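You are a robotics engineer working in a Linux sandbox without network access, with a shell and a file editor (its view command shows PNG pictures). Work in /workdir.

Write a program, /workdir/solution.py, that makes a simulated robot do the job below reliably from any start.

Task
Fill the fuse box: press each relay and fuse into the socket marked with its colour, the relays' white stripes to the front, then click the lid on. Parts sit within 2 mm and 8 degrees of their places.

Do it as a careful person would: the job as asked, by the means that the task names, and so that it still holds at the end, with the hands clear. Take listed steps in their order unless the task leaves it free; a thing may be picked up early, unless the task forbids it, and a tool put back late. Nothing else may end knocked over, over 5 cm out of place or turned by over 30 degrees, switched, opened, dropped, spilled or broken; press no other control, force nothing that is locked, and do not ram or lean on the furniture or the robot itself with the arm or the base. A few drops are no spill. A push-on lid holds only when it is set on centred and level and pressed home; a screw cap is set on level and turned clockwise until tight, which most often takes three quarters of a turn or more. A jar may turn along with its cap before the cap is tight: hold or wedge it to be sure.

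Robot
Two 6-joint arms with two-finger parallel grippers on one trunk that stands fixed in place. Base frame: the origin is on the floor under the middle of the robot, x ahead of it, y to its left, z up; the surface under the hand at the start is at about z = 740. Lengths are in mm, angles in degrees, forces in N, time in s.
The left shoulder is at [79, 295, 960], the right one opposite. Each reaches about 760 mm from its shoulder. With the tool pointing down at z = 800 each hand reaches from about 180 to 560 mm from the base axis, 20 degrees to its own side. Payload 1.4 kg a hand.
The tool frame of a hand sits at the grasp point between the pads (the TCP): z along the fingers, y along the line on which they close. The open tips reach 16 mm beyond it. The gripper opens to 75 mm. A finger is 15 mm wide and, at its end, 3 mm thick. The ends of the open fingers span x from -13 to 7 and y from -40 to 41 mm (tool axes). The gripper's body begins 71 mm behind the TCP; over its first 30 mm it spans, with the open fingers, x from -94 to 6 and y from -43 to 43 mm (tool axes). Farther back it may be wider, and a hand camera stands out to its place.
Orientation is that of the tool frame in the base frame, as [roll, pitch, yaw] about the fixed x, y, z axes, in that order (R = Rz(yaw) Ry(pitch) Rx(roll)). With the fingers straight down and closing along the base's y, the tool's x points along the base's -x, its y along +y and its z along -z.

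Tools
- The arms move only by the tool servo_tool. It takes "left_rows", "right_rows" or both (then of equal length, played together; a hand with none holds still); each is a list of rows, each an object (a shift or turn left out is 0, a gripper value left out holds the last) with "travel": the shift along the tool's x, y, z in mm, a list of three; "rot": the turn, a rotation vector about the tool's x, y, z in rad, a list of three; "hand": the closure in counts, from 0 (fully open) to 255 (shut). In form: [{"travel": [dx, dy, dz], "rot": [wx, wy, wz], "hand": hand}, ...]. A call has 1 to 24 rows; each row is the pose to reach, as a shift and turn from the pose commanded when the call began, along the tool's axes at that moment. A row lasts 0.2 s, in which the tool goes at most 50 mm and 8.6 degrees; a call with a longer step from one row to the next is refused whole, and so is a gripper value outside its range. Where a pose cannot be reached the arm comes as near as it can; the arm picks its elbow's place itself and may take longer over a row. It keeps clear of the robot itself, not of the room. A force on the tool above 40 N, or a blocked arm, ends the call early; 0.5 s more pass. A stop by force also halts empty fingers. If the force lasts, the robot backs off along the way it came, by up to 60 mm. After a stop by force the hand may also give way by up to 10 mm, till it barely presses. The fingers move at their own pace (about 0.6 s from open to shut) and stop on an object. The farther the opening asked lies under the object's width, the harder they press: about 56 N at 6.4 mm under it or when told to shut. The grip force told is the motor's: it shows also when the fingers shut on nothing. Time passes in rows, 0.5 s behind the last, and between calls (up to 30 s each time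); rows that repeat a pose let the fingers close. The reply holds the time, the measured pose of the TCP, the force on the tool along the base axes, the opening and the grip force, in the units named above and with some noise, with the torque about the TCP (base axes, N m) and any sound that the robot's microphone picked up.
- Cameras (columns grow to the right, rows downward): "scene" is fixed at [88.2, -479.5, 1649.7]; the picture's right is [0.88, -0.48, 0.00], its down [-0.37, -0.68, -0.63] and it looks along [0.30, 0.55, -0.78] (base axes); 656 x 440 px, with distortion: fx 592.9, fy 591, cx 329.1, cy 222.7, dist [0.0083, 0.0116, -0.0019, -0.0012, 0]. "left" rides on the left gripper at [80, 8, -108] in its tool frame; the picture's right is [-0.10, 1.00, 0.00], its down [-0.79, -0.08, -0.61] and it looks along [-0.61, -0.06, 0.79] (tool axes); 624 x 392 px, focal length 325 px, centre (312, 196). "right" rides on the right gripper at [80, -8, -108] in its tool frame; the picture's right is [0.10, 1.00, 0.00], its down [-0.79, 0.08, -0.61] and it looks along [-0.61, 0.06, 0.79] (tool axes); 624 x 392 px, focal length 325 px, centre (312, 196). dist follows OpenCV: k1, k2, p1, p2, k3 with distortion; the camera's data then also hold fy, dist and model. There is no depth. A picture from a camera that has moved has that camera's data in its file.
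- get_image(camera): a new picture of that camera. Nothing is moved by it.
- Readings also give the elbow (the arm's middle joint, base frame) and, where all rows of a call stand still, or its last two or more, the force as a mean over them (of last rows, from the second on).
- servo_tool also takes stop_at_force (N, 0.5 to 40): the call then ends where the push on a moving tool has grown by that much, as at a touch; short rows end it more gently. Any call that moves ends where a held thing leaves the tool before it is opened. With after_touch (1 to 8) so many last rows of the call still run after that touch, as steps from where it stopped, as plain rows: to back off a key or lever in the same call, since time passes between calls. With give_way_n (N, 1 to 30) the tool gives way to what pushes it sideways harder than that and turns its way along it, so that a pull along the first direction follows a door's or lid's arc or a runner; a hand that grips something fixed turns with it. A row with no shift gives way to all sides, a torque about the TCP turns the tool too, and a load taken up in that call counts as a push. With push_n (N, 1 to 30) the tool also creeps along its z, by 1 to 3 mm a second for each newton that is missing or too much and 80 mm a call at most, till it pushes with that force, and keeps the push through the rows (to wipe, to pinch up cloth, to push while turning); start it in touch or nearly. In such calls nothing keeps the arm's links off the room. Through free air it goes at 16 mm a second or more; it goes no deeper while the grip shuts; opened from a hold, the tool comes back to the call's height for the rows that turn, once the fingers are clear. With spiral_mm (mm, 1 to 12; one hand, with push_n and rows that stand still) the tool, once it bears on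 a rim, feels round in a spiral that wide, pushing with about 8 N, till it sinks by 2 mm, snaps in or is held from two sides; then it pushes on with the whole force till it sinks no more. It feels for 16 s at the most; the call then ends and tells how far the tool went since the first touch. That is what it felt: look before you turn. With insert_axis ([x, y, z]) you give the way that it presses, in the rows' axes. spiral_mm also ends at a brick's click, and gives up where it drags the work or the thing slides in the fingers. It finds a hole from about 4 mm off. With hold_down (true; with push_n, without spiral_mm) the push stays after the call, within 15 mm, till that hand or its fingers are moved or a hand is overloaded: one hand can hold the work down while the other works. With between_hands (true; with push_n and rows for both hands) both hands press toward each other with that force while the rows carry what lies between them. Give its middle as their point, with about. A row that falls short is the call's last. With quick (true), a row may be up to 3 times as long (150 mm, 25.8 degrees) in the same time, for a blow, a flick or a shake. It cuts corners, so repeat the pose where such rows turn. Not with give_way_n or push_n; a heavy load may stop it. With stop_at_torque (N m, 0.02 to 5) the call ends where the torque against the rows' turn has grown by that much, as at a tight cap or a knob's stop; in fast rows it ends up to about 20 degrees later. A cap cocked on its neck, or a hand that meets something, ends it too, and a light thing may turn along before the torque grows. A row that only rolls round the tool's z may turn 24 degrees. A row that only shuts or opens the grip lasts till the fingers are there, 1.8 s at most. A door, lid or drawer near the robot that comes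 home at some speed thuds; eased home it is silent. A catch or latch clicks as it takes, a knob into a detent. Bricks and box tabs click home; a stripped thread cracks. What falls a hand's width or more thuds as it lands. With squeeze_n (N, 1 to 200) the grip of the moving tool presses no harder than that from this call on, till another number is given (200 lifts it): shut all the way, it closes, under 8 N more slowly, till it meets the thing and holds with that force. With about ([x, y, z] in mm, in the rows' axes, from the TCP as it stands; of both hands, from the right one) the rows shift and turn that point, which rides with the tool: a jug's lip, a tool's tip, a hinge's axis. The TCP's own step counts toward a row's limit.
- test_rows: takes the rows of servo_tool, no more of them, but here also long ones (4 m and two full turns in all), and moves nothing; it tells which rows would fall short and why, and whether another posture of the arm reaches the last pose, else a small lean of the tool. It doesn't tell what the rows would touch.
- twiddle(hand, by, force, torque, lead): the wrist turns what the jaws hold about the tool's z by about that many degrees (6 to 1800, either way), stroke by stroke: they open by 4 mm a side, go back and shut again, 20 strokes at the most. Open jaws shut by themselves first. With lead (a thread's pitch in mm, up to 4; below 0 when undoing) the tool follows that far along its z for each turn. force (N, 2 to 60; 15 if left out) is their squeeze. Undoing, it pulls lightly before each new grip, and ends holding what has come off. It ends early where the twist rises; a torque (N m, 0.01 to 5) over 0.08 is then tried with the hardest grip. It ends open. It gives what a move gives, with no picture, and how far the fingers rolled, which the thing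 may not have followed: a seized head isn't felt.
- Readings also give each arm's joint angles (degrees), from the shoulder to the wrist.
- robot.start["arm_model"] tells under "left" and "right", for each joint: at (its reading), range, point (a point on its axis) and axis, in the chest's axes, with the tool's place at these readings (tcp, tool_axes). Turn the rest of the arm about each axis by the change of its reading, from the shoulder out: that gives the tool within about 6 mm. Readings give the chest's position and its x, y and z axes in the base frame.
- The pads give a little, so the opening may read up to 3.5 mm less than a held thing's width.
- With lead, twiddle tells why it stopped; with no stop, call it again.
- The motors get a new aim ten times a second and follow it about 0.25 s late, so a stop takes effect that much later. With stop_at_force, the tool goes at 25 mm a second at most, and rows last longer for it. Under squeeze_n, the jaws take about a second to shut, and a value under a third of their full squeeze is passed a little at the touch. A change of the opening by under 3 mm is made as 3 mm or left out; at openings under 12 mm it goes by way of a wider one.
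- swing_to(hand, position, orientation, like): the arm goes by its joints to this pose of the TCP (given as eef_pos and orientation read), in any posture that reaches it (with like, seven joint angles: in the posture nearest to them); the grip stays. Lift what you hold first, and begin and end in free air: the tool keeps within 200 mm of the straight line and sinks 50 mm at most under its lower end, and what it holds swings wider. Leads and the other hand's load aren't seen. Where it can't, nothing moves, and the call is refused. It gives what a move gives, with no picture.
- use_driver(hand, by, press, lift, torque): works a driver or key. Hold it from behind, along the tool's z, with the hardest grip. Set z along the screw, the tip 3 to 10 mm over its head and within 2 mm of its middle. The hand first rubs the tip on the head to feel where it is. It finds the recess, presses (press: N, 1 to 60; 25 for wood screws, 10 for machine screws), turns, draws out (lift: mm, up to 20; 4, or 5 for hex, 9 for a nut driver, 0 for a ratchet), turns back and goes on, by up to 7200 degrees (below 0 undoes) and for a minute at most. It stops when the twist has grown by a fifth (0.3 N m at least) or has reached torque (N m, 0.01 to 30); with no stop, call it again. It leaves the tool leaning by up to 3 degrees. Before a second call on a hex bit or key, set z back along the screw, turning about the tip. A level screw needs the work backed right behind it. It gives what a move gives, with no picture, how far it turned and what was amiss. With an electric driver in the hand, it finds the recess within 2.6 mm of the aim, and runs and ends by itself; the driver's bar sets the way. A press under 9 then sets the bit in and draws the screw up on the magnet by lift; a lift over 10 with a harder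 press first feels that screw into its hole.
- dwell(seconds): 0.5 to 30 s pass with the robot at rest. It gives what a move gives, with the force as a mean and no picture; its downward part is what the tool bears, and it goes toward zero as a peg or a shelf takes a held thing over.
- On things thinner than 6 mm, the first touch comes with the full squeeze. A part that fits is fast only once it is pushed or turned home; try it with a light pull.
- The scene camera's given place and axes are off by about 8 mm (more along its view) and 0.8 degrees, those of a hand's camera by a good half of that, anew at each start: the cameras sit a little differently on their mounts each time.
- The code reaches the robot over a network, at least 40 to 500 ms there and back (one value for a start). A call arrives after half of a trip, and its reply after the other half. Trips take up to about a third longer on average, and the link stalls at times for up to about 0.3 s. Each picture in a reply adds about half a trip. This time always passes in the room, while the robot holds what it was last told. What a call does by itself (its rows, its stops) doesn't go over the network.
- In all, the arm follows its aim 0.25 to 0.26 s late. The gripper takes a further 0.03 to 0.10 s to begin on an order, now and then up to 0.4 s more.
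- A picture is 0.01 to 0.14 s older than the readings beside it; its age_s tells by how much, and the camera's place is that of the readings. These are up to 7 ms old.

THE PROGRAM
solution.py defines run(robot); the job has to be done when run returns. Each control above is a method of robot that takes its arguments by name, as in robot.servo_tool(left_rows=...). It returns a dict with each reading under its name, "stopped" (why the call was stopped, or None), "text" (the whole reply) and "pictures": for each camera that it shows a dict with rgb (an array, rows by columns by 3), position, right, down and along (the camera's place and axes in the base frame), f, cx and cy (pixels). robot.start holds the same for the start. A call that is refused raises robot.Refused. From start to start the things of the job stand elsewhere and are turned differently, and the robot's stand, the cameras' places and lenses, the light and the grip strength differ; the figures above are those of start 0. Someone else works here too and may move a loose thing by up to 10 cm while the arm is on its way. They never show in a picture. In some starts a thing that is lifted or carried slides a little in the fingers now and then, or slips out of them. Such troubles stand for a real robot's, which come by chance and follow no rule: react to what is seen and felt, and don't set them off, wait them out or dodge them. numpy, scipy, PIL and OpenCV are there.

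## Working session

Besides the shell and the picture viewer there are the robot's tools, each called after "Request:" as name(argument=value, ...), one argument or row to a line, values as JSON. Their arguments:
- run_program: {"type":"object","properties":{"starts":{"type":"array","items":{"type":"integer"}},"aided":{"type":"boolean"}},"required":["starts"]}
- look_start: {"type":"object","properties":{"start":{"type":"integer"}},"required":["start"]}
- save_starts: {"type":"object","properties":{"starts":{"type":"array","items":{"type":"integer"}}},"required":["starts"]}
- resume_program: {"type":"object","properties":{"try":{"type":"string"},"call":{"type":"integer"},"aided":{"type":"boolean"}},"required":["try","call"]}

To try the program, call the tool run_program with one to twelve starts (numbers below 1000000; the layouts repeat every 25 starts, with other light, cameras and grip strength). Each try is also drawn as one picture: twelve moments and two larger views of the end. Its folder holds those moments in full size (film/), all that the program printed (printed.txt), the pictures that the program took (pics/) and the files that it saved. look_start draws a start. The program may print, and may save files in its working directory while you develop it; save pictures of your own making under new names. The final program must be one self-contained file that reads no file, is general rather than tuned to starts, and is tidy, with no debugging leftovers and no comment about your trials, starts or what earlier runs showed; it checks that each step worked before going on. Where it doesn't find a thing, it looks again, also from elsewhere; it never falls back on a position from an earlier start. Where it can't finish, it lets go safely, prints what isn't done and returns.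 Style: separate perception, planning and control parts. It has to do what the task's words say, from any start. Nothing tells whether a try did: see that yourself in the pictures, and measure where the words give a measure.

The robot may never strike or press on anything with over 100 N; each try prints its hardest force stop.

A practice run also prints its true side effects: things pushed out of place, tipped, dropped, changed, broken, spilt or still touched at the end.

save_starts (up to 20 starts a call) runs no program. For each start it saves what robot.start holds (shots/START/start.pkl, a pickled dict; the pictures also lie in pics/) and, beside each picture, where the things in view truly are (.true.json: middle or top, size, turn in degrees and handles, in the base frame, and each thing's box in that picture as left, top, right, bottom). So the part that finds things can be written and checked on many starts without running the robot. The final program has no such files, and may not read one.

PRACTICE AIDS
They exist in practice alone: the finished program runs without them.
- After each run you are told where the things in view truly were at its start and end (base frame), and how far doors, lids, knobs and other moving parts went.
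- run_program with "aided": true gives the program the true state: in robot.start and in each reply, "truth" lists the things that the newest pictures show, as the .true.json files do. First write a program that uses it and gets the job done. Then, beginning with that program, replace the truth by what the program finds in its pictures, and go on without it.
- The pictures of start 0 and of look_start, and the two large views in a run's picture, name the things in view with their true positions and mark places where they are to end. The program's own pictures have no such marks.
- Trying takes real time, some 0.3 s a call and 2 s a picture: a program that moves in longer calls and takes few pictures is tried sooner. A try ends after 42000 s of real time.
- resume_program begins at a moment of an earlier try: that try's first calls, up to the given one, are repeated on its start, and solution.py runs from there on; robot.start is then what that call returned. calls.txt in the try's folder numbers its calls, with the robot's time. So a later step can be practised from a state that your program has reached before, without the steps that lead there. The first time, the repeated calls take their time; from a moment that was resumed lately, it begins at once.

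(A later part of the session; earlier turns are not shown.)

Request:
run_program(
  starts=[171,172,173,174,175,176,177,178,179,180,181,182],
)

```text
start 171: the program ran to its end; ended at 625 s after 328 calls; force stops 0; side effects: none; picture: runs/060_start171/film.png
truly, at the start (base frame, mm): grey relay middle [412.0, 208.0, 767.0], turned -73.0 degrees; black relay middle [429.0, 153.0, 767.0], turned -73.0 degrees; purple relay middle [458.0, 253.0, 767.0], turned -73.0 degrees; black relay middle [476.0, 198.0, 767.0], turned -73.0 degrees; grey relay middle [394.0, 264.0, 767.0], turned -73.0 degrees; orange fuse middle [391.0, -237.0, 765.0], turned -55.0 degrees; yellow fuse middle [343.0, -270.0, 765.0], turned -55.0 degrees; blue fuse middle [470.0, -350.0, 765.0], turned -55.0 degrees; green fuse middle [396.0, -345.0, 765.0], turned -55.0 degrees; red fuse middle [444.0, -312.0, 765.0], turned -55.0 degrees; yellow fuse middle [370.0, -308.0, 765.0], turned -55.0 degrees; orange fuse middle [417.0, -274.0, 765.0], turned -55.0 degrees; green fuse middle [422.0, -383.0, 765.0], turned -55.0 degrees; fuse box lid middle [620.0, 287.0, 773.0], turned -91.0 degrees; fuse holder middle [407.0, -310.0, 750.0], turned -55.0 degrees; relay holder middle [439.0, 217.0, 750.0], turned -73.0 degrees
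truly, at the end (base frame, mm): grey relay middle [552.0, 70.0, 784.0], turned -90.0 degrees; black relay middle [552.0, -80.0, 784.0], turned -89.0 degrees; purple relay middle [552.0, -30.0, 783.0], turned -90.0 degrees; black relay middle [552.0, 20.0, 783.0], turned -91.0 degrees; grey relay middle [552.0, -130.0, 784.0], turned -90.0 degrees; orange fuse middle [498.0, -106.0, 781.0], turned -90.0 degrees; yellow fuse middle [498.0, 46.0, 781.0], turned -90.0 degrees; blue fuse middle [498.0, 16.0, 781.0], turned -90.0 degrees; green fuse middle [498.0, -15.0, 781.0], turned -90.0 degrees; red fuse middle [498.0, -45.0, 781.0], turned -90.0 degrees; yellow fuse middle [498.0, -76.0, 781.0], turned -90.0 degrees; orange fuse middle [498.0, 77.0, 781.0], turned -90.0 degrees; green fuse middle [498.0, -137.0, 781.0], turned -90.0 degrees; fuse box lid middle [520.0, -30.0, 801.0], turned -90.0 degrees; fuse holder middle [407.0, -310.0, 750.0], turned -55.0 degrees; relay holder middle [439.0, 217.0, 750.0], turned -73.0 degrees
Setback: the left hand was stopped on its way.
Setback: the left hand was stopped on its way.
All relays and fuses are in and the lid is on.

start 172: the program ran to its end; ended at 612 s after 333 calls; force stops 0; side effects: none; picture: runs/060_start172/film.png
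truly, at the start (base frame, mm): grey relay middle [386.0, 175.0, 767.0], turned -66.0 degrees; black relay middle [409.0, 122.0, 767.0], turned -66.0 degrees; purple relay middle [427.0, 225.0, 767.0], turned -66.0 degrees; black relay middle [450.0, 172.0, 767.0], turned -66.0 degrees; grey relay middle [362.0, 228.0, 767.0], turned -66.0 degrees; orange fuse middle [525.0, -305.0, 765.0], turned -116.0 degrees; yellow fuse middle [473.0, -280.0, 765.0], turned -116.0 degrees; blue fuse middle [465.0, -429.0, 765.0], turned -116.0 degrees; green fuse middle [433.0, -362.0, 765.0], turned -116.0 degrees; red fuse middle [485.0, -388.0, 765.0], turned -116.0 degrees; yellow fuse middle [453.0, -321.0, 765.0], turned -116.0 degrees; orange fuse middle [505.0, -347.0, 765.0], turned -116.0 degrees; green fuse middle [413.0, -404.0, 765.0], turned -116.0 degrees; fuse box lid middle [583.0, 283.0, 773.0], turned -86.0 degrees; relay holder middle [412.0, 186.0, 750.0], turned -66.0 degrees; fuse holder middle [469.0, -355.0, 750.0], turned -116.0 degrees
truly, at the end (base frame, mm): grey relay middle [552.0, 70.0, 783.0], turned -91.0 degrees; black relay middle [552.0, -80.0, 783.0], turned -90.0 degrees; purple relay middle [552.0, -30.0, 784.0], turned -91.0 degrees; black relay middle [552.0, 20.0, 784.0], turned -91.0 degrees; grey relay middle [552.0, -130.0, 783.0], turned -90.0 degrees; orange fuse middle [498.0, 77.0, 781.0], turned -90.0 degrees; yellow fuse middle [498.0, 46.0, 781.0], turned -90.0 degrees; blue fuse middle [498.0, 16.0, 781.0], turned -90.0 degrees; green fuse middle [498.0, -15.0, 781.0], turned -90.0 degrees; red fuse middle [498.0, -45.0, 781.0], turned -90.0 degrees; yellow fuse middle [498.0, -76.0, 781.0], turned -90.0 degrees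; orange fuse middle [498.0, -106.0, 781.0], turned -90.0 degrees; green fuse middle [498.0, -137.0, 781.0], turned -90.0 degrees; fuse box lid middle [520.0, -30.0, 801.0], turned -90.0 degrees; fuse holder middle [469.0, -354.0, 750.0], turned -116.0 degrees; relay holder middle [412.0, 186.0, 750.0], turned -66.0 degrees
All relays and fuses are in and the lid is on.

start 173: the program ran to its end; ended at 762 s after 384 calls; force stops 0; side effects: none; picture: runs/060_start173/film.png
truly, at the start (base frame, mm): grey relay middle [429.0, 169.0, 767.0], turned -103.0 degrees; black relay middle [417.0, 112.0, 767.0], turned -103.0 degrees; purple relay middle [492.0, 184.0, 767.0], turned -103.0 degrees; black relay middle [480.0, 128.0, 767.0], turned -103.0 degrees; grey relay middle [442.0, 225.0, 767.0], turned -103.0 degrees; orange fuse middle [371.0, -183.0, 765.0], turned -53.0 degrees; yellow fuse middle [325.0, -218.0, 765.0], turned -53.0 degrees; blue fuse middle [454.0, -293.0, 765.0], turned -53.0 degrees; green fuse middle [380.0, -291.0, 765.0], turned -53.0 degrees; red fuse middle [427.0, -256.0, 765.0], turned -53.0 degrees; yellow fuse middle [353.0, -254.0, 765.0], turned -53.0 degrees; orange fuse middle [399.0, -220.0, 765.0], turned -53.0 degrees; green fuse middle [408.0, -328.0, 765.0], turned -53.0 degrees; fuse box lid middle [620.0, 248.0, 773.0], turned -87.0 degrees; fuse holder middle [390.0, -255.0, 750.0], turned -53.0 degrees; relay holder middle [458.0, 162.0, 750.0], turned -103.0 degrees
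truly, at the end (base frame, mm): grey relay middle [552.0, -180.0, 784.0], turned -90.0 degrees; black relay middle [552.0, -130.0, 784.0], turned -90.0 degrees; purple relay middle [552.0, -80.0, 784.0], turned -90.0 degrees; black relay middle [552.0, -30.0, 784.0], turned -91.0 degrees; grey relay middle [552.0, 20.0, 784.0], turned -91.0 degrees; orange fuse middle [498.0, 27.0, 781.0], turned -90.0 degrees; yellow fuse middle [498.0, -126.0, 781.0], turned -90.0 degrees; blue fuse middle [498.0, -34.0, 781.0], turned -90.0 degrees; green fuse middle [498.0, -65.0, 781.0], turned -90.0 degrees; red fuse middle [498.0, -95.0, 781.0], turned -90.0 degrees; yellow fuse middle [498.0, -4.0, 781.0], turned -90.0 degrees; orange fuse middle [498.0, -156.0, 781.0], turned -90.0 degrees; green fuse middle [498.0, -187.0, 781.0], turned -90.0 degrees; fuse box lid middle [520.0, -80.0, 801.0], turned -90.0 degrees; fuse holder middle [389.0, -254.0, 750.0], turned -53.0 degrees; relay holder middle [458.0, 162.0, 750.0], turned -103.0 degrees
Setback: the lid has moved.
All relays and fuses are in and the lid is on.

start 174: the program ran to its end; ended at 804 s after 376 calls; force stops 0; side effects: none; picture: runs/060_start174/film.png
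truly, at the start (base frame, mm): grey relay middle [416.0, 278.0, 767.0], turned -67.0 degrees; black relay middle [439.0, 225.0, 767.0], turned -67.0 degrees; purple relay middle [458.0, 328.0, 767.0], turned -67.0 degrees; black relay middle [481.0, 275.0, 767.0], turned -67.0 degrees; grey relay middle [393.0, 331.0, 767.0], turned -67.0 degrees; orange fuse middle [515.0, -178.0, 765.0], turned -63.0 degrees; yellow fuse middle [464.0, -205.0, 765.0], turned -63.0 degrees; blue fuse middle [579.0, -301.0, 765.0], turned -63.0 degrees; green fuse middle [506.0, -287.0, 765.0], turned -63.0 degrees; red fuse middle [558.0, -260.0, 765.0], turned -63.0 degrees; yellow fuse middle [485.0, -246.0, 765.0], turned -63.0 degrees; orange fuse middle [536.0, -219.0, 765.0], turned -63.0 degrees; green fuse middle [527.0, -328.0, 765.0], turned -63.0 degrees; fuse box lid middle [613.0, 371.0, 773.0], turned -85.0 degrees; relay holder middle [442.0, 290.0, 750.0], turned -67.0 degrees; scrap tray middle [405.0, -770.0, 754.0], turned -90.0 degrees
truly, at the end (base frame, mm): grey relay middle [552.0, 120.0, 784.0], turned -91.0 degrees; black relay middle [552.0, -30.0, 784.0], turned -91.0 degrees; purple relay middle [552.0, 20.0, 784.0], turned -91.0 degrees; black relay middle [552.0, 70.0, 784.0], turned -91.0 degrees; grey relay middle [552.0, -80.0, 784.0], turned -89.0 degrees; orange fuse middle [498.0, 127.0, 781.0], turned -90.0 degrees; yellow fuse middle [498.0, 96.0, 781.0], turned -90.0 degrees; blue fuse middle [498.0, 66.0, 781.0], turned -90.0 degrees; green fuse middle [498.0, 35.0, 781.0], turned -90.0 degrees; red fuse middle [498.0, 5.0, 781.0], turned -90.0 degrees; yellow fuse middle [498.0, -26.0, 781.0], turned -90.0 degrees; orange fuse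 middle [498.0, -56.0, 781.0], turned -90.0 degrees; green fuse middle [498.0, -87.0, 781.0], turned -90.0 degrees; fuse box lid middle [520.0, 20.0, 801.0], turned -90.0 degrees; relay holder middle [443.0, 290.0, 750.0], turned -67.0 degrees; fuse holder middle [520.0, -250.0, 750.0], turned -62.0 degrees
Setback: the lid has moved.
All relays and fuses are in and the lid is on.

start 175: the program ran to its end; ended at 696 s after 390 calls; force stops 0; side effects: none; picture: runs/060_start175/film.png
truly, at the start (base frame, mm): grey relay middle [420.0, 422.0, 767.0], turned -66.0 degrees; black relay middle [444.0, 369.0, 767.0], turned -66.0 degrees; purple relay middle [461.0, 472.0, 767.0], turned -66.0 degrees; black relay middle [485.0, 419.0, 767.0], turned -66.0 degrees; grey relay middle [396.0, 475.0, 767.0], turned -66.0 degrees; orange fuse middle [537.0, -113.0, 765.0], turned -89.0 degrees; yellow fuse middle [479.0, -114.0, 765.0], turned -89.0 degrees; blue fuse middle [538.0, -251.0, 765.0], turned -89.0 degrees; green fuse middle [480.0, -206.0, 765.0], turned -89.0 degrees; red fuse middle [538.0, -205.0, 765.0], turned -89.0 degrees; yellow fuse middle [479.0, -160.0, 765.0], turned -89.0 degrees; orange fuse middle [537.0, -159.0, 765.0], turned -89.0 degrees; green fuse middle [480.0, -252.0, 765.0], turned -89.0 degrees; fuse box lid middle [620.0, 428.0, 773.0], turned -93.0 degrees; scrap tray middle [405.0, -670.0, 754.0], turned -90.0 degrees; relay holder middle [447.0, 434.0, 750.0], turned -66.0 degrees
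truly, at the end (base frame, mm): grey relay middle [552.0, 220.0, 784.0], turned -90.0 degrees; black relay middle [552.0, 70.0, 784.0], turned -90.0 degrees; purple relay middle [552.0, 120.0, 783.0], turned -90.0 degrees; black relay middle [552.0, 170.0, 784.0], turned -90.0 degrees; grey relay middle [552.0, 20.0, 784.0], turned -90.0 degrees; orange fuse middle [498.0, 44.0, 781.0], turned -90.0 degrees; yellow fuse middle [498.0, 74.0, 781.0], turned -90.0 degrees; blue fuse middle [498.0, 166.0, 781.0], turned -90.0 degrees; green fuse middle [498.0, 13.0, 781.0], turned -90.0 degrees; red fuse middle [498.0, 105.0, 781.0], turned -90.0 degrees; yellow fuse middle [498.0, 196.0, 781.0], turned -90.0 degrees; orange fuse middle [498.0, 227.0, 781.0], turned -90.0 degrees; green fuse middle [498.0, 135.0, 781.0], turned -90.0 degrees; fuse box lid middle [520.0, 120.0, 801.0], turned -90.0 degrees; relay holder middle [447.0, 434.0, 750.0], turned -66.0 degrees; scrap tray middle [405.0, -670.0, 754.0], turned -90.0 degrees
All relays and fuses are in and the lid is on.

start 176: the program ran to its end; ended at 640 s after 370 calls; force stops 0; side effects: none; picture: runs/060_start176/film.png
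truly, at the start (base frame, mm): grey relay middle [409.0, 232.0, 767.0], turned -52.0 degrees; black relay middle [444.0, 186.0, 767.0], turned -52.0 degrees; purple relay middle [436.0, 291.0, 767.0], turned -52.0 degrees; black relay middle [472.0, 245.0, 767.0], turned -52.0 degrees; grey relay middle [373.0, 278.0, 767.0], turned -52.0 degrees; orange fuse middle [590.0, -174.0, 765.0], turned -97.0 degrees; yellow fuse middle [532.0, -167.0, 765.0], turned -97.0 degrees; blue fuse middle [573.0, -311.0, 765.0], turned -97.0 degrees; green fuse middle [521.0, -259.0, 765.0], turned -97.0 degrees; red fuse middle [578.0, -266.0, 765.0], turned -97.0 degrees; yellow fuse middle [527.0, -213.0, 765.0], turned -97.0 degrees; orange fuse middle [584.0, -220.0, 765.0], turned -97.0 degrees; green fuse middle [515.0, -304.0, 765.0], turned -97.0 degrees; fuse box lid middle [609.0, 353.0, 773.0], turned -93.0 degrees; fuse holder middle [553.0, -239.0, 750.0], turned -97.0 degrees; relay holder middle [431.0, 250.0, 750.0], turned -52.0 degrees
truly, at the end (base frame, mm): grey relay middle [552.0, -80.0, 784.0], turned -90.0 degrees; black relay middle [552.0, -30.0, 784.0], turned -91.0 degrees; purple relay middle [552.0, 20.0, 784.0], turned -91.0 degrees; black relay middle [552.0, 70.0, 784.0], turned -91.0 degrees; grey relay middle [552.0, 120.0, 783.0], turned -91.0 degrees; orange fuse middle [498.0, 127.0, 781.0], turned -90.0 degrees; yellow fuse middle [498.0, 96.0, 781.0], turned -90.0 degrees; blue fuse middle [498.0, 66.0, 781.0], turned -90.0 degrees; green fuse middle [498.0, 35.0, 781.0], turned -90.0 degrees; red fuse middle [498.0, 5.0, 781.0], turned -90.0 degrees; yellow fuse middle [498.0, -26.0, 781.0], turned -90.0 degrees; orange fuse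 middle [498.0, -56.0, 781.0], turned -90.0 degrees; green fuse middle [498.0, -87.0, 781.0], turned -90.0 degrees; fuse box lid middle [520.0, 20.0, 801.0], turned -90.0 degrees; relay holder middle [431.0, 250.0, 750.0], turned -52.0 degrees; fuse holder middle [553.0, -239.0, 750.0], turned -97.0 degrees
All relays and fuses are in and the lid is on.

start 177: the program ran to its end; ended at 682 s after 371 calls; force stops 0; side effects: none; picture: runs/060_start177/film.png
truly, at the start (base frame, mm): grey relay middle [348.0, 370.0, 767.0], turned -102.0 degrees; black relay middle [336.0, 313.0, 767.0], turned -102.0 degrees; purple relay middle [410.0, 386.0, 767.0], turned -102.0 degrees; black relay middle [398.0, 329.0, 767.0], turned -102.0 degrees; grey relay middle [360.0, 426.0, 767.0], turned -102.0 degrees; orange fuse middle [467.0, -116.0, 765.0], turned -104.0 degrees; yellow fuse middle [411.0, -102.0, 765.0], turned -104.0 degrees; blue fuse middle [434.0, -250.0, 765.0], turned -104.0 degrees; green fuse middle [389.0, -192.0, 765.0], turned -104.0 degrees; red fuse middle [445.0, -205.0, 765.0], turned -104.0 degrees; yellow fuse middle [400.0, -147.0, 765.0], turned -104.0 degrees; orange fuse middle [456.0, -161.0, 765.0], turned -104.0 degrees; green fuse middle [378.0, -236.0, 765.0], turned -104.0 degrees; fuse box lid middle [620.0, 404.0, 773.0], turned -97.0 degrees; relay holder middle [376.0, 364.0, 750.0], turned -102.0 degrees; fuse holder middle [422.0, -176.0, 750.0], turned -104.0 degrees
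truly, at the end (base frame, mm): grey relay middle [552.0, -30.0, 784.0], turned -91.0 degrees; black relay middle [552.0, 120.0, 784.0], turned -90.0 degrees; purple relay middle [552.0, 70.0, 783.0], turned -91.0 degrees; black relay middle [552.0, 20.0, 784.0], turned -91.0 degrees; grey relay middle [552.0, 170.0, 784.0], turned -90.0 degrees; orange fuse middle [498.0, 177.0, 781.0], turned -90.0 degrees; yellow fuse middle [498.0, 146.0, 781.0], turned -90.0 degrees; blue fuse middle [498.0, 116.0, 781.0], turned -90.0 degrees; green fuse middle [498.0, 85.0, 781.0], turned -90.0 degrees; red fuse middle [498.0, 55.0, 781.0], turned -90.0 degrees; yellow fuse middle [498.0, 24.0, 781.0], turned -90.0 degrees; orange fuse middle [498.0, -6.0, 781.0], turned -90.0 degrees; green fuse middle [498.0, -37.0, 781.0], turned -90.0 degrees; fuse box lid middle [520.0, 70.0, 801.0], turned -90.0 degrees; relay holder middle [376.0, 363.0, 750.0], turned -102.0 degrees; fuse holder middle [422.0, -177.0, 750.0], turned -104.0 degrees
All relays and fuses are in and the lid is on.

start 178: the program ran to its end; ended at 1066 s after 453 calls; force stops 0; side effects: none; picture: runs/060_start178/film.png
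truly, at the start (base frame, mm): grey relay middle [326.0, 277.0, 767.0], turned -69.0 degrees; black relay middle [346.0, 223.0, 767.0], turned -69.0 degrees; purple relay middle [369.0, 325.0, 767.0], turned -69.0 degrees; black relay middle [390.0, 271.0, 767.0], turned -69.0 degrees; grey relay middle [305.0, 331.0, 767.0], turned -69.0 degrees; orange fuse middle [364.0, -85.0, 765.0], turned -68.0 degrees; yellow fuse middle [310.0, -107.0, 765.0], turned -68.0 degrees; blue fuse middle [416.0, -214.0, 765.0], turned -68.0 degrees; green fuse middle [345.0, -192.0, 765.0], turned -68.0 degrees; red fuse middle [398.0, -171.0, 765.0], turned -68.0 degrees; yellow fuse middle [327.0, -150.0, 765.0], turned -68.0 degrees; orange fuse middle [381.0, -128.0, 765.0], turned -68.0 degrees; green fuse middle [362.0, -235.0, 765.0], turned -68.0 degrees; fuse box lid middle [561.0, 395.0, 773.0], turned -69.0 degrees; fuse holder middle [363.0, -160.0, 750.0], turned -68.0 degrees; relay holder middle [353.0, 287.0, 750.0], turned -69.0 degrees
truly, at the end (base frame, mm): grey relay middle [552.0, 170.0, 784.0], turned -90.0 degrees; black relay middle [552.0, 120.0, 783.0], turned -90.0 degrees; purple relay middle [552.0, 70.0, 784.0], turned -90.0 degrees; black relay middle [552.0, 20.0, 784.0], turned -90.0 degrees; grey relay middle [552.0, -30.0, 784.0], turned -90.0 degrees; orange fuse middle [498.0, 177.0, 781.0], turned -90.0 degrees; yellow fuse middle [498.0, 146.0, 781.0], turned -90.0 degrees; blue fuse middle [498.0, 116.0, 781.0], turned -90.0 degrees; green fuse middle [498.0, -37.0, 781.0], turned -90.0 degrees; red fuse middle [498.0, 55.0, 781.0], turned -90.0 degrees; yellow fuse middle [498.0, 24.0, 781.0], turned -90.0 degrees; orange fuse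 middle [498.0, -6.0, 781.0], turned -90.0 degrees; green fuse middle [498.0, 85.0, 781.0], turned -90.0 degrees; fuse box lid middle [520.0, 70.0, 801.0], turned -90.0 degrees; relay holder middle [353.0, 287.0, 750.0], turned -69.0 degrees; fuse holder middle [363.0, -160.0, 750.0], turned -68.0 degrees
Setback: the right hand was stopped on its way.
Setback: the right hand was stopped on its way.
Setback: the right hand was stopped on its way.
Setback: the right hand was stopped on its way.
Setback: the right hand was stopped on its way.
All relays and fuses are in and the lid is on.

start 179: the program ran to its end; ended at 985 s after 473 calls; force stops 2, the hardest at 50 N; side effects: none; picture: runs/060_start179/film.png
truly, at the start (base frame, mm): grey relay middle [316.0, 321.0, 767.0], turned -73.0 degrees; black relay middle [333.0, 265.0, 767.0], turned -73.0 degrees; purple relay middle [363.0, 366.0, 767.0], turned -73.0 degrees; black relay middle [380.0, 310.0, 767.0], turned -73.0 degrees; grey relay middle [299.0, 376.0, 767.0], turned -73.0 degrees; orange fuse middle [589.0, -62.0, 744.0], turned -55.0 degrees; yellow fuse middle [292.0, -44.0, 765.0], turned -59.0 degrees; blue fuse middle [413.0, -132.0, 765.0], turned -59.0 degrees; green fuse middle [340.0, -123.0, 765.0], turned -59.0 degrees; red fuse middle [389.0, -93.0, 765.0], turned -59.0 degrees; yellow fuse middle [316.0, -84.0, 765.0], turned -59.0 degrees; orange fuse middle [366.0, -54.0, 765.0], turned -59.0 degrees; green fuse middle [364.0, -162.0, 765.0], turned -59.0 degrees; fuse box lid middle [590.0, 429.0, 773.0], turned -82.0 degrees; relay holder middle [344.0, 329.0, 750.0], turned -73.0 degrees; scrap tray middle [405.0, -670.0, 754.0], turned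 -90.0 degrees
truly, at the end (base frame, mm): grey relay middle [552.0, 220.0, 784.0], turned -90.0 degrees; black relay middle [552.0, 170.0, 784.0], turned -91.0 degrees; purple relay middle [552.0, 120.0, 784.0], turned -90.0 degrees; black relay middle [552.0, 70.0, 784.0], turned -91.0 degrees; grey relay middle [552.0, 20.0, 784.0], turned -90.0 degrees; orange fuse middle [498.0, 227.0, 781.0], turned -90.0 degrees; yellow fuse middle [498.0, 74.0, 781.0], turned -90.0 degrees; blue fuse middle [498.0, 166.0, 781.0], turned -90.0 degrees; green fuse middle [498.0, 13.0, 781.0], turned -90.0 degrees; red fuse middle [498.0, 105.0, 781.0], turned -90.0 degrees; yellow fuse middle [498.0, 196.0, 781.0], turned -90.0 degrees; orange fuse middle [498.0, 44.0, 781.0], turned -90.0 degrees; green fuse middle [498.0, 135.0, 781.0], turned -90.0 degrees; fuse box lid middle [520.0, 120.0, 801.0], turned -90.0 degrees; relay holder middle [344.0, 329.0, 750.0], turned -73.0 degrees; scrap tray middle [405.0, -670.0, 754.0], turned -90.0 degrees
Setback: the fingers missed the orange fuse.
All relays and fuses are in and the lid is on.

start 180: the program ran to its end; ended at 770 s after 405 calls; force stops 0; side effects: none; picture: runs/060_start180/film.png
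truly, at the start (base frame, mm): grey relay middle [354.0, 277.0, 767.0], turned -70.0 degrees; black relay middle [374.0, 222.0, 767.0], turned -70.0 degrees; purple relay middle [398.0, 324.0, 767.0], turned -70.0 degrees; black relay middle [418.0, 270.0, 767.0], turned -70.0 degrees; grey relay middle [334.0, 331.0, 767.0], turned -70.0 degrees; orange fuse middle [400.0, -200.0, 765.0], turned -113.0 degrees; yellow fuse middle [347.0, -178.0, 765.0], turned -113.0 degrees; blue fuse middle [347.0, -328.0, 765.0], turned -113.0 degrees; green fuse middle [311.0, -263.0, 765.0], turned -113.0 degrees; red fuse middle [365.0, -285.0, 765.0], turned -113.0 degrees; yellow fuse middle [329.0, -220.0, 765.0], turned -113.0 degrees; orange fuse middle [383.0, -243.0, 765.0], turned -113.0 degrees; green fuse middle [294.0, -305.0, 765.0], turned -113.0 degrees; fuse box lid middle [596.0, 365.0, 773.0], turned -93.0 degrees; fuse holder middle [347.0, -253.0, 750.0], turned -113.0 degrees; relay holder middle [381.0, 287.0, 750.0], turned -70.0 degrees
truly, at the end (base frame, mm): grey relay middle [552.0, -80.0, 784.0], turned -90.0 degrees; black relay middle [552.0, 70.0, 784.0], turned -91.0 degrees; purple relay middle [552.0, 20.0, 784.0], turned -90.0 degrees; black relay middle [552.0, -30.0, 784.0], turned -90.0 degrees; grey relay middle [552.0, 120.0, 784.0], turned -91.0 degrees; orange fuse middle [498.0, 127.0, 781.0], turned -90.0 degrees; yellow fuse middle [498.0, -26.0, 782.0], turned -90.0 degrees; blue fuse middle [498.0, 66.0, 781.0], turned -90.0 degrees; green fuse middle [498.0, -87.0, 781.0], turned -90.0 degrees; red fuse middle [498.0, 5.0, 781.0], turned -90.0 degrees; yellow fuse middle [498.0, 96.0, 781.0], turned -90.0 degrees; orange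 fuse middle [498.0, -56.0, 781.0], turned -90.0 degrees; green fuse middle [498.0, 35.0, 781.0], turned -90.0 degrees; fuse box lid middle [520.0, 20.0, 801.0], turned -90.0 degrees; relay holder middle [381.0, 287.0, 750.0], turned -70.0 degrees; fuse holder middle [347.0, -253.0, 750.0], turned -112.0 degrees
All relays and fuses are in and the lid is on.

start 181: the program ran to its end; ended at 872 s after 392 calls; force stops 0; side effects: none; picture: runs/060_start181/film.png
truly, at the start (base frame, mm): grey relay middle [354.0, 200.0, 767.0], turned -101.0 degrees; black relay middle [343.0, 143.0, 767.0], turned -101.0 degrees; purple relay middle [416.0, 218.0, 767.0], turned -101.0 degrees; black relay middle [406.0, 161.0, 767.0], turned -101.0 degrees; grey relay middle [365.0, 257.0, 767.0], turned -101.0 degrees; orange fuse middle [384.0, -145.0, 765.0], turned -100.0 degrees; yellow fuse middle [327.0, -135.0, 765.0], turned -100.0 degrees; blue fuse middle [360.0, -281.0, 765.0], turned -100.0 degrees; green fuse middle [311.0, -226.0, 765.0], turned -100.0 degrees; red fuse middle [368.0, -236.0, 765.0], turned -100.0 degrees; yellow fuse middle [319.0, -181.0, 765.0], turned -100.0 degrees; orange fuse middle [376.0, -191.0, 765.0], turned -100.0 degrees; green fuse middle [303.0, -271.0, 765.0], turned -100.0 degrees; fuse box lid middle [616.0, 349.0, 773.0], turned -94.0 degrees; fuse holder middle [343.0, -208.0, 750.0], turned -100.0 degrees; relay holder middle [382.0, 195.0, 750.0], turned -101.0 degrees
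truly, at the end (base frame, mm): grey relay middle [552.0, -80.0, 784.0], turned -90.0 degrees; black relay middle [552.0, -30.0, 784.0], turned -90.0 degrees; purple relay middle [552.0, 20.0, 784.0], turned -91.0 degrees; black relay middle [552.0, 70.0, 784.0], turned -91.0 degrees; grey relay middle [552.0, 120.0, 783.0], turned -91.0 degrees; orange fuse middle [498.0, -56.0, 781.0], turned -90.0 degrees; yellow fuse middle [498.0, -26.0, 781.0], turned -90.0 degrees; blue fuse middle [498.0, 66.0, 781.0], turned -90.0 degrees; green fuse middle [498.0, -87.0, 781.0], turned -90.0 degrees; red fuse middle [498.0, 5.0, 781.0], turned -90.0 degrees; yellow fuse middle [498.0, 96.0, 781.0], turned -90.0 degrees; orange fuse middle [498.0, 127.0, 781.0], turned -90.0 degrees; green fuse middle [498.0, 35.0, 781.0], turned -90.0 degrees; fuse box lid middle [520.0, 20.0, 801.0], turned -90.0 degrees; fuse holder middle [343.0, -209.0, 750.0], turned -100.0 degrees; relay holder middle [382.0, 195.0, 750.0], turned -101.0 degrees
All relays and fuses are in and the lid is on.

start 182: the program ran to its end; ended at 619 s after 324 calls; force stops 0; side effects: none; picture: runs/060_start182/film.png
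truly, at the start (base frame, mm): grey relay middle [441.0, 302.0, 767.0], turned -104.0 degrees; black relay middle [427.0, 246.0, 767.0], turned -104.0 degrees; purple relay middle [504.0, 317.0, 767.0], turned -104.0 degrees; black relay middle [490.0, 260.0, 767.0], turned -104.0 degrees; grey relay middle [454.0, 359.0, 767.0], turned -104.0 degrees; orange fuse middle [536.0, -232.0, 765.0], turned -107.0 degrees; yellow fuse middle [481.0, -215.0, 765.0], turned -107.0 degrees; blue fuse middle [496.0, -364.0, 765.0], turned -107.0 degrees; green fuse middle [454.0, -303.0, 765.0], turned -107.0 degrees; red fuse middle [509.0, -320.0, 765.0], turned -107.0 degrees; yellow fuse middle [467.0, -259.0, 765.0], turned -107.0 degrees; orange fuse middle [523.0, -276.0, 765.0], turned -107.0 degrees; green fuse middle [440.0, -347.0, 765.0], turned -107.0 degrees; fuse box lid middle [622.0, 333.0, 773.0], turned -91.0 degrees; relay holder middle [469.0, 295.0, 750.0], turned -104.0 degrees; fuse holder middle [488.0, -289.0, 750.0], turned -107.0 degrees
truly, at the end (base frame, mm): grey relay middle [552.0, 120.0, 784.0], turned -90.0 degrees; black relay middle [552.0, -30.0, 784.0], turned -91.0 degrees; purple relay middle [552.0, 20.0, 783.0], turned -91.0 degrees; black relay middle [552.0, 70.0, 783.0], turned -90.0 degrees; grey relay middle [552.0, -80.0, 784.0], turned -90.0 degrees; orange fuse middle [498.0, 127.0, 781.0], turned -90.0 degrees; yellow fuse middle [498.0, 96.0, 781.0], turned -90.0 degrees; blue fuse middle [498.0, 66.0, 781.0], turned -90.0 degrees; green fuse middle [498.0, 35.0, 781.0], turned -90.0 degrees; red fuse middle [498.0, 5.0, 781.0], turned -90.0 degrees; yellow fuse middle [498.0, -26.0, 781.0], turned -90.0 degrees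; orange fuse middle [498.0, -56.0, 781.0], turned -90.0 degrees; green fuse middle [498.0, -87.0, 781.0], turned -90.0 degrees; fuse box lid middle [520.0, 20.0, 801.0], turned -90.0 degrees; relay holder middle [469.0, 295.0, 750.0], turned -104.0 degrees; fuse holder middle [488.0, -289.0, 750.0], turned -107.0 degrees
All relays and fuses are in and the lid is on.
```

Request:
run_program(
  starts=[183],
)

```text
start 183: the program ran to its end; ended at 695 s after 378 calls; force stops 0; side effects: none; picture: runs/061_start183/film.png
truly, at the start (base frame, mm): grey relay middle [356.0, 262.0, 767.0], turned -80.0 degrees; black relay middle [365.0, 205.0, 767.0], turned -80.0 degrees; purple relay middle [408.0, 300.0, 767.0], turned -80.0 degrees; black relay middle [418.0, 243.0, 767.0], turned -80.0 degrees; grey relay middle [346.0, 319.0, 767.0], turned -80.0 degrees; orange fuse middle [480.0, -227.0, 765.0], turned -86.0 degrees; yellow fuse middle [422.0, -232.0, 765.0], turned -86.0 degrees; blue fuse middle [490.0, -365.0, 765.0], turned -86.0 degrees; green fuse middle [429.0, -324.0, 765.0], turned -86.0 degrees; red fuse middle [487.0, -319.0, 765.0], turned -86.0 degrees; yellow fuse middle [425.0, -278.0, 765.0], turned -86.0 degrees; orange fuse middle [483.0, -273.0, 765.0], turned -86.0 degrees; green fuse middle [432.0, -369.0, 765.0], turned -86.0 degrees; fuse box lid middle [578.0, 323.0, 773.0], turned -84.0 degrees; relay holder middle [384.0, 267.0, 750.0], turned -80.0 degrees; fuse holder middle [456.0, -298.0, 750.0], turned -86.0 degrees
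truly, at the end (base frame, mm): grey relay middle [552.0, -130.0, 783.0], turned -90.0 degrees; black relay middle [552.0, 20.0, 784.0], turned -90.0 degrees; purple relay middle [552.0, -30.0, 783.0], turned -91.0 degrees; black relay middle [552.0, -80.0, 783.0], turned -90.0 degrees; grey relay middle [552.0, 70.0, 783.0], turned -90.0 degrees; orange fuse middle [498.0, 77.0, 782.0], turned -90.0 degrees; yellow fuse middle [498.0, 46.0, 781.0], turned -90.0 degrees; blue fuse middle [498.0, 16.0, 781.0], turned -90.0 degrees; green fuse middle [498.0, -15.0, 781.0], turned -90.0 degrees; red fuse middle [498.0, -45.0, 781.0], turned -90.0 degrees; yellow fuse middle [498.0, -76.0, 781.0], turned -90.0 degrees; orange fuse middle [498.0, -106.0, 781.0], turned -90.0 degrees; green fuse middle [498.0, -137.0, 781.0], turned -90.0 degrees; fuse box lid middle [520.0, -30.0, 801.0], turned -90.0 degrees; relay holder middle [384.0, 267.0, 750.0], turned -80.0 degrees; fuse holder middle [456.0, -298.0, 750.0], turned -86.0 degrees
All relays and fuses are in and the lid is on.
```

```bash
cd /workdir && cmp solution.py keep/solution058.py && echo identical; ls runs/060_start178 runs/060_start178/pics | head -20; head -5 runs/060_start178/calls.txt | cut -c1-250; for s in 171 178 179; do echo == $s; grep -n -i "stop\|block\|short\|refus" runs/060_start$s/calls.txt | cut -c1-260 | head -20; done
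```

```text
identical
runs/060_start178:
calls.txt
film
film.png
pics
printed.txt
solution.py

runs/060_start178/pics:
000_left.json
000_left.png
000_right.json
000_right.png
000_scene.json
000_scene.png
004_left.json
004_left.png
008_right.json
008_right.png
013_left.json
1 3.8 s servo_tool
2 6.6 s servo_tool
3 7.1 s get_image
4 13.7 s servo_tool
5 18.4 s servo_tool
== 171
== 178
== 179
```

```bash
cd /workdir && cat src/m_arm.py; cat dev/pics.py; cat dev/dbg.py
```

```text
# ======================================================================================
# Control: one arm with its gripper and camera
# ======================================================================================

FULL_GAP = 75.0
TRUNK_FRONT = 180.0


class Setback(Exception):
    """A step didn't work."""


class Slip(Setback):
    """A hand has lost its load near a place."""

    def __init__(self, load, place):
        super().__init__(f"the {load.name} slipped out of the fingers")
        self.place = place


class Linkage:
    """The arm's joints, to tell which poses it reaches."""
    JOINTS, ELBOW = [0, 1, 3, 4, 5, 6], 2

    def __init__(self, start, side):
        model, chest = start["arm_model"][side], np.array(start["chest position"])
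        self.rest, self.limits = np.array(model["at"])[self.JOINTS], np.array(model["range"])[self.JOINTS]
        self.points = np.array(model["point"])[self.JOINTS] + chest
        self.axes = unit(np.array(model["axis"])[self.JOINTS])
        self.tool = pose(model["tcp"] + chest, Rotation.from_matrix(np.array(model["tool_axes"]).T).as_matrix())

    def forward(self, angles):
        """The tool's pose and how it changes with each joint."""
        chain, points, axes = np.eye(4), [], []
        turns = turn_about(self.axes * (angles - self.rest)[:, None])
        for point, axis, turn in zip(self.points, self.axes, turns):
            points.append(apply(chain, point))
            axes.append(chain[:3, :3] @ axis)
            chain = chain @ pose(point - turn @ point, turn)
        tool = chain @ self.tool
        return tool, np.c_[np.radians(np.cross(axes, tool[:3, 3] - points)), axes].T

    def angles(self, goal):
        """Joint angles that reach a pose, or None."""
        angles, scale = self.rest.copy(), np.array([1, 1, 1, 3, 3, 3])
        for _ in range(30):
            tool, jacobian = self.forward(angles)
            error, jacobian = np.concatenate(difference(tool, goal)) * scale, jacobian * scale[:, None]
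            if np.linalg.norm(error) < 0.05:
                return angles
            change = np.linalg.solve(jacobian.T @ jacobian + 0.01 * np.eye(6), jacobian.T @ error)
            angles += change * min(1, 25 / np.abs(change).max())
        return None

    def margin(self, goal):
        """Degrees left to the nearest joint limit at a pose; below 0 where it isn't reached.

        It counts less near full stretch, where the elbow's angle buys little reach, and near or far across the trunk.
        """
        angles = self.angles(goal)
        if angles is None:
            return -90.0
        bend = angles[self.ELBOW] - self.limits[self.ELBOW, 0]
        ahead = min((x - TRUNK_FRONT for x, y, _ in apply(goal, HAND_CORNERS) if abs(y) < 440), default=90)
        across = -goal[1, 3] * np.sign(self.points[0, 1])
        return min(*(angles - self.limits[:, 0]), *(self.limits[:, 1] - angles),
                   bend ** 2 / 42, 3 * ahead, (230 - across) / 2)

    def sweep(self, first, second):
        """Poses on the joints' own way from one pose to another, none lower than these."""
        start, end = self.angles(first), self.angles(second)
        if start is None or end is None:
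            return []
        poses = [self.forward(start + share * (end - start))[0] for share in np.linspace(0, 1, 7)[1:-1]]
        return [raised(tool, min(first[2, 3], second[2, 3])) for tool in poses]


class Arm:
    """Poses here are believed ones: the readings, turned about the wrist by the sag seen in pictures."""

    def __init__(self, robot, side):
        self.robot, self.side = robot, side
        self.linkage = Linkage(robot.start, side)
        self.sag, self.load, self.clicked = 2.0 * Y, None, False
        self.take(robot.start)
        self.trim()
        picture = robot.start["pictures"][side]
        self.balance = colour_balance(picture)
        view = View(picture, self.balance)
        self.told_mount, self.mount_fits = inverse(self.read) @ view.told, []
        self.calibrate(view)

    def calibrate(self, view):
        """Find the camera's place on the hand; the best of the first few pictures counts."""
        self.mount_fits.append(fit_fingers(view, self.told_mount, self.gap))
        self.mount = inverse(best_of(self.mount_fits).seen)

    def take(self, reply):
        """Note a reply's readings."""
        self.clicked |= any(word in str(reply.get("heard")) for word in ("snap", "click"))
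        turn = Rotation.from_euler("xyz", reply[self.side + "_orientation"], degrees=True).as_matrix()
        self.read = pose(reply[self.side + "_eef_pos"], turn)
        self.gap, self.force = reply[self.side + "_finger_gap"], np.array(reply[self.side + "_ft_force"])

    def heading(self, tool):
        """The turn about the vertical from the base's x to the arm's plane."""
        out = apply(tool, WRIST) - self.linkage.points[0]
        return turn_about(Z * np.degrees(np.arctan2(out[1], out[0])))

    def sagged(self, tool, sign):
        wrist, turn = apply(tool, WRIST), turn_about(sign * self.heading(tool) @ self.sag)
        return pose(wrist - turn @ wrist, turn) @ tool

    @property
    def tool(self):
        return self.sagged(self.read, 1)

    @property
    def goal(self):
        return self.sagged(self.aim, 1)

    @property
    def camera(self):
        return self.tool @ self.mount

    def margin(self, goal):
        return self.linkage.margin(self.sagged(goal, -1))

    def level_by(self, seen):
        """Learn the sag from the seen pose of a thing that is known to be level."""
        for _ in range(2):
            up = (self.camera @ seen)[:3, 2]
            self.sag += self.heading(self.read).T @ np.degrees(np.cross(up, Z))

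    def look(self):
        """A view from the hand, with the hand and its load masked. An arm far off its aim may still be swinging."""
        if np.linalg.norm((self.aim - self.read)[:3, 3]) > 10:
            self.take(self.robot.dwell(seconds=2))
        view = View(self.robot.get_image(camera=self.side)["pictures"][self.side], self.balance)
        if len(self.mount_fits) < 4 and self.gap > FULL_GAP - 2:
            self.calibrate(view)
        cover_hand(view, self.mount, self.gap)
        if self.load:
            self.load.track(self, view)
        return view

    def trim(self):
        """Take the command's present lead over the readings as the one to keep."""
        self.aim = self.read

    def play(self, goals, gap=None):
        """Go through poses, a row each, or more where one would be too long; true if nothing stopped the arm."""
        corners, poses = [self.aim] + [self.sagged(goal, -1) for goal in goals], []
        for last, corner in zip(corners, corners[1:]):
            count = int(steps_between(last, corner, 48, 8.2)) + 1
            poses += [between(last, corner, (row + 1) / count) for row in range(count)]
        for first in range(0, len(poses), 24):
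            batch, before = poses[first:first + 24], self.tool
            steps = [inverse(self.aim) @ row for row in batch]
            rows = [{"travel": step[:3, 3].tolist(), "rot": np.radians(turn_vector(step)).tolist()} for step in steps]
            if gap is not None:
                for row in rows:
                    row["hand"] = int(round(np.clip(254 * (1 - gap / FULL_GAP), 0, 255))) if gap else 255
            reply = self.robot.servo_tool(**{self.side + "_rows": rows})
            self.take(reply)
            self.aim = pose(batch[-1][:3, 3], turn_about(turn_vector(batch[-1])))
            stopped = reply["stopped"] or "out of reach" in reply["text"]
            if stopped:
                self.trim()
            if self.load and (self.gap < self.load.width - 4 or "left the tool" in str(stopped)):
                lost, self.load = self.load, None
                raise Slip(lost, between(before, self.tool, 0.6)[:3, 3])
            if stopped:
                return False
        return True

    def move(self, *goals, pace=35.0, gap=None, settle=1):
        """Go in straight lines through the goals, at most pace mm a row, and ease into the last."""
        corners = [self.goal, *goals]
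        lengths = [steps_between(last, corner, pace, 6.5) for last, corner in zip(corners, corners[1:])]
        marks = np.r_[0, np.cumsum(lengths)]
        count = int(np.ceil(marks[-1])) + 2
        speeds = np.minimum(np.minimum(0.5 * np.arange(1, count + 1), 0.25 * 2.0 ** np.arange(count)[::-1]), 1)
        poses = []
        for way in np.cumsum(speeds) / speeds.sum() * marks[-1]:
            leg = min(np.searchsorted(marks, way), len(lengths)) - 1
            poses.append(between(corners[leg], corners[leg + 1], (way - marks[leg]) / lengths[leg]))
        return self.play(poses + poses[-1:] * settle, gap)

    def grip(self, gap):
        return self.play([self.goal] * 2, gap)


"""montage of a clean run's pictures by call number: pics.py RUN COLS n,n [scale]"""
import sys,cv2,numpy as np,glob
run,cols=sys.argv[1],int(sys.argv[2]); ims=[]; sc=float(sys.argv[4]) if len(sys.argv)>4 else 1
calls=[int(l.split()[0]) for l in open(f'/workdir/runs/{run}/calls.txt') if 'get_image' in l]
files=sorted(glob.glob(f'/workdir/runs/{run}/pics/*.png'),key=lambda f:int(f.split('/')[-1].split('_')[0]))[3:]
for n in map(int,sys.argv[3].split(',')):
    i=max(i for i,c in enumerate(calls) if c<=n)
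    im=cv2.resize(cv2.imread(files[i]),None,fx=sc,fy=sc,interpolation=cv2.INTER_AREA); cv2.putText(im,f'{calls[i]} '+files[i].split('/')[-1],(4,16),0,.5,(0,255,255),2); ims.append(im)
while len(ims)%cols: ims.append(0*ims[0])
cv2.imwrite('/workdir/view/a.png',np.vstack([np.hstack(ims[i:i+cols]) for i in range(0,len(ims),cols)]))


# ---- dev instrumentation
import pickle, time, traceback
np.set_printoptions(suppress=True,precision=2,linewidth=200)
LOG=[]; RB=[None]
class Rec:
    def __init__(s,robot): s.r=robot; s.start=robot.start; s.Refused=robot.Refused; s.last=robot.start; s.truth=robot.start.get('truth'); s.n=0
    def __getattr__(s,name):
        def call(**kw):
            r=getattr(s.r,name)(**kw); s.n+=1
            q=r
            if name=='get_image':
                q=dict(r); q['pictures']={c:{**p,'rgb':cv2.imencode('.png',p['rgb'])[1]} for c,p in r['pictures'].items()}
            LOG.append(dict(name=name,kw=kw,r=q,last=s.last,n=s.n))
            if name=='get_image': s.truth=r.get('truth')
            elif name!='test_rows':
                s.last=r
                x=[l for l in r['text'].split('\n') if not l.startswith(('left_','right_','chest','time_s','left joints','right joints','stops so'))]
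                if x: say('REPLY',x)
            return r
        return call
def P6(T): return np.r_[T[:3,3],turn_vector(T)]
TRACE=open('trace.txt','w')
_print=print
def say(*a): _print(f'[{RB[0].n} {RB[0].last["time_s"]:.0f}s]',*a,flush=True,file=TRACE)
def print(*a): _print(*a); say('PRINT',*a)
def hook(owner,name,after=None,before=None):
    isdict=isinstance(owner,dict); old=owner[name] if isdict else getattr(owner,name)
    def new(*a,**k):
        if before: before(*a,**k)
        r=old(*a,**k)
        if after: after(r,*a,**k)
        return r
    if isdict: owner[name]=new
    else: setattr(owner,name,new)
def mark(**k):
    if LOG: LOG[-1].setdefault('marks',[]).append(k)
def _sight(f,t,arm,view,**k):
    say('  see',t.name,arm.side,*((P6(t.latest),'sup %.2f'%f.support,f.count,'sag',arm.sag[:2]) if f else ('NONE',)))
    mark(what='sight',name=t.name,seen=f and f.seen,mount=arm.mount,camera=arm.camera,gap=arm.gap,seats=[(s.holds,s.rise) for s in t.seats])
hook(Thing,'sight',_sight)
def _track(f,l,arm,view):
    say('  held',P6(inverse(l.first)@l.grip),'sup %.2f'%f.support,f.count)
    mark(what='track',first=l.first,grip=l.grip,mount=arm.mount,colour=l.pieces[0].colour,width=l.width)
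hook(Load,'track',_track)
hook(Arm,'calibrate',lambda r,a,v: say('  mount',a.side,P6(inverse(a.told_mount)@inverse(a.mount_fits[-1].seen))[:3],'%.2f'%a.mount_fits[-1].support))
hook(Worker,'find',lambda r,w,t,*a,**k: say('FOUND',t.name,[s.label or s.holds for s in t.seats]))
hook(Worker,'carry',before=lambda w,c: say('CARRY',c.arm.side,c.source.holds,'from',c.source.thing.name,c.source.place,'to',c.socket,'lean',c.lean,'room %.0f'%c.room))
hook(Worker,'held_in',lambda r,w,a,t: say('  inbox',None if r is None else P6(r),'F',a.force,'lead',(a.aim-a.read)[:3,3]))
hook(Worker,'take',lambda r,w,a,t,lo,g,*x,**k: say('  took',None if r is None else P6(g@r),'gap',a.gap))
hook(Worker,'press',lambda r,w,a,h: say('  pressed',r,[(e['n'],e['r'][a.side+'_ft_force'][2]) for e in LOG[-8:] if e['name']=='servo_tool']))
hook(Worker,'check_seat',lambda r,w,a,s: say('  seat',s,'(%s)'%s.label,s.holds,'rise %.1f'%s.rise,s.fast))
hook(Worker,'try_entry',lambda r,w,a,s,e,o,l: say('ENTRY',s.kind.name,a.side,'swept' if e is SWEPT else 'aimed',o,l,None if r is None else P6(r)))
hook(Worker,'feel_pins',lambda r,w,a,s: say('FELT',P6(inverse(a.load.first)@a.load.grip)))
hook(Worker,'read_again',before=lambda w,k: say('READ AGAIN',k.name))
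def _true(name): return [(t['centre'],t['yaw'],t['tilt']) for t in RB[0].truth or [] if t['name']==name and (t['tilt']>20 or not 763<t['centre'][2]<790)]
hook(Worker,'search',lambda r,w,k,c: say('STRAY',c,k.name,w.stray and (P6(w.stray.latest),'pins',-(w.stray.latest@w.stray.local)[:3,2]),_true(c+' '+k.name)))
hook(Scan,'note_seat',lambda r,sc,k,c: r and say('IN SEAT',[(str(s),round(s.rise,1)) for t in sc.things for s in t.seats if s.holds==c and not s.done]))
hook(Scan,'identify',lambda r,sc,k,c,sp: say('  identify',sp,r and P6(r.latest)))
def _desc(t):
    f=np.cross(t[:3,1],Z); return 'yaw %.0f lean %.0f'%(np.degrees(np.arctan2(f[1],f[0])),np.degrees(np.arcsin(t[:3,2]@unit(f))))
def _regrasp(m,R):
    say('REGRASP',m and (m[0].side,m[3],_desc(m[1]),'leeway %.1f'%R.obstacles.leeway(m[1],m[3]+12,R.floor),'->',(str(m[4]),_desc(m[4].thing.latest@m[2])) if isinstance(m[4],Seat) else (m[4][:3,3],-m[4][:3,2],_desc(m[4]@m[2])),'%.1f'%R.worth(R.here)))
hook(Regrasp,'first_move',_regrasp)
hook(Worker,'lift_lid',before=lambda w,c: say('LID',c.arm.side,'lean',c.lean,'room %.0f'%c.room,'to',P6(c.end),[t['centre']+[t['yaw']] for t in RB[0].truth or [] if 'lid' in t['name']]))
hook(Worker,'drag',before=lambda w,st,a,t,sh: say('DRAG',a.side,_desc(st.latest@t),sh))
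_run=run
def run(robot):
    RB[0]=Rec(robot); t0=time.process_time()
    try: _run(RB[0])
    except Exception: say('CRASH',traceback.format_exc()); _print('CRASH')
    finally:
        say('END cpu %.0f'%(time.process_time()-t0),'pictures',sum(e['name']=='get_image' for e in LOG))
        pickle.dump(LOG,open('log.pkl','wb'))
```

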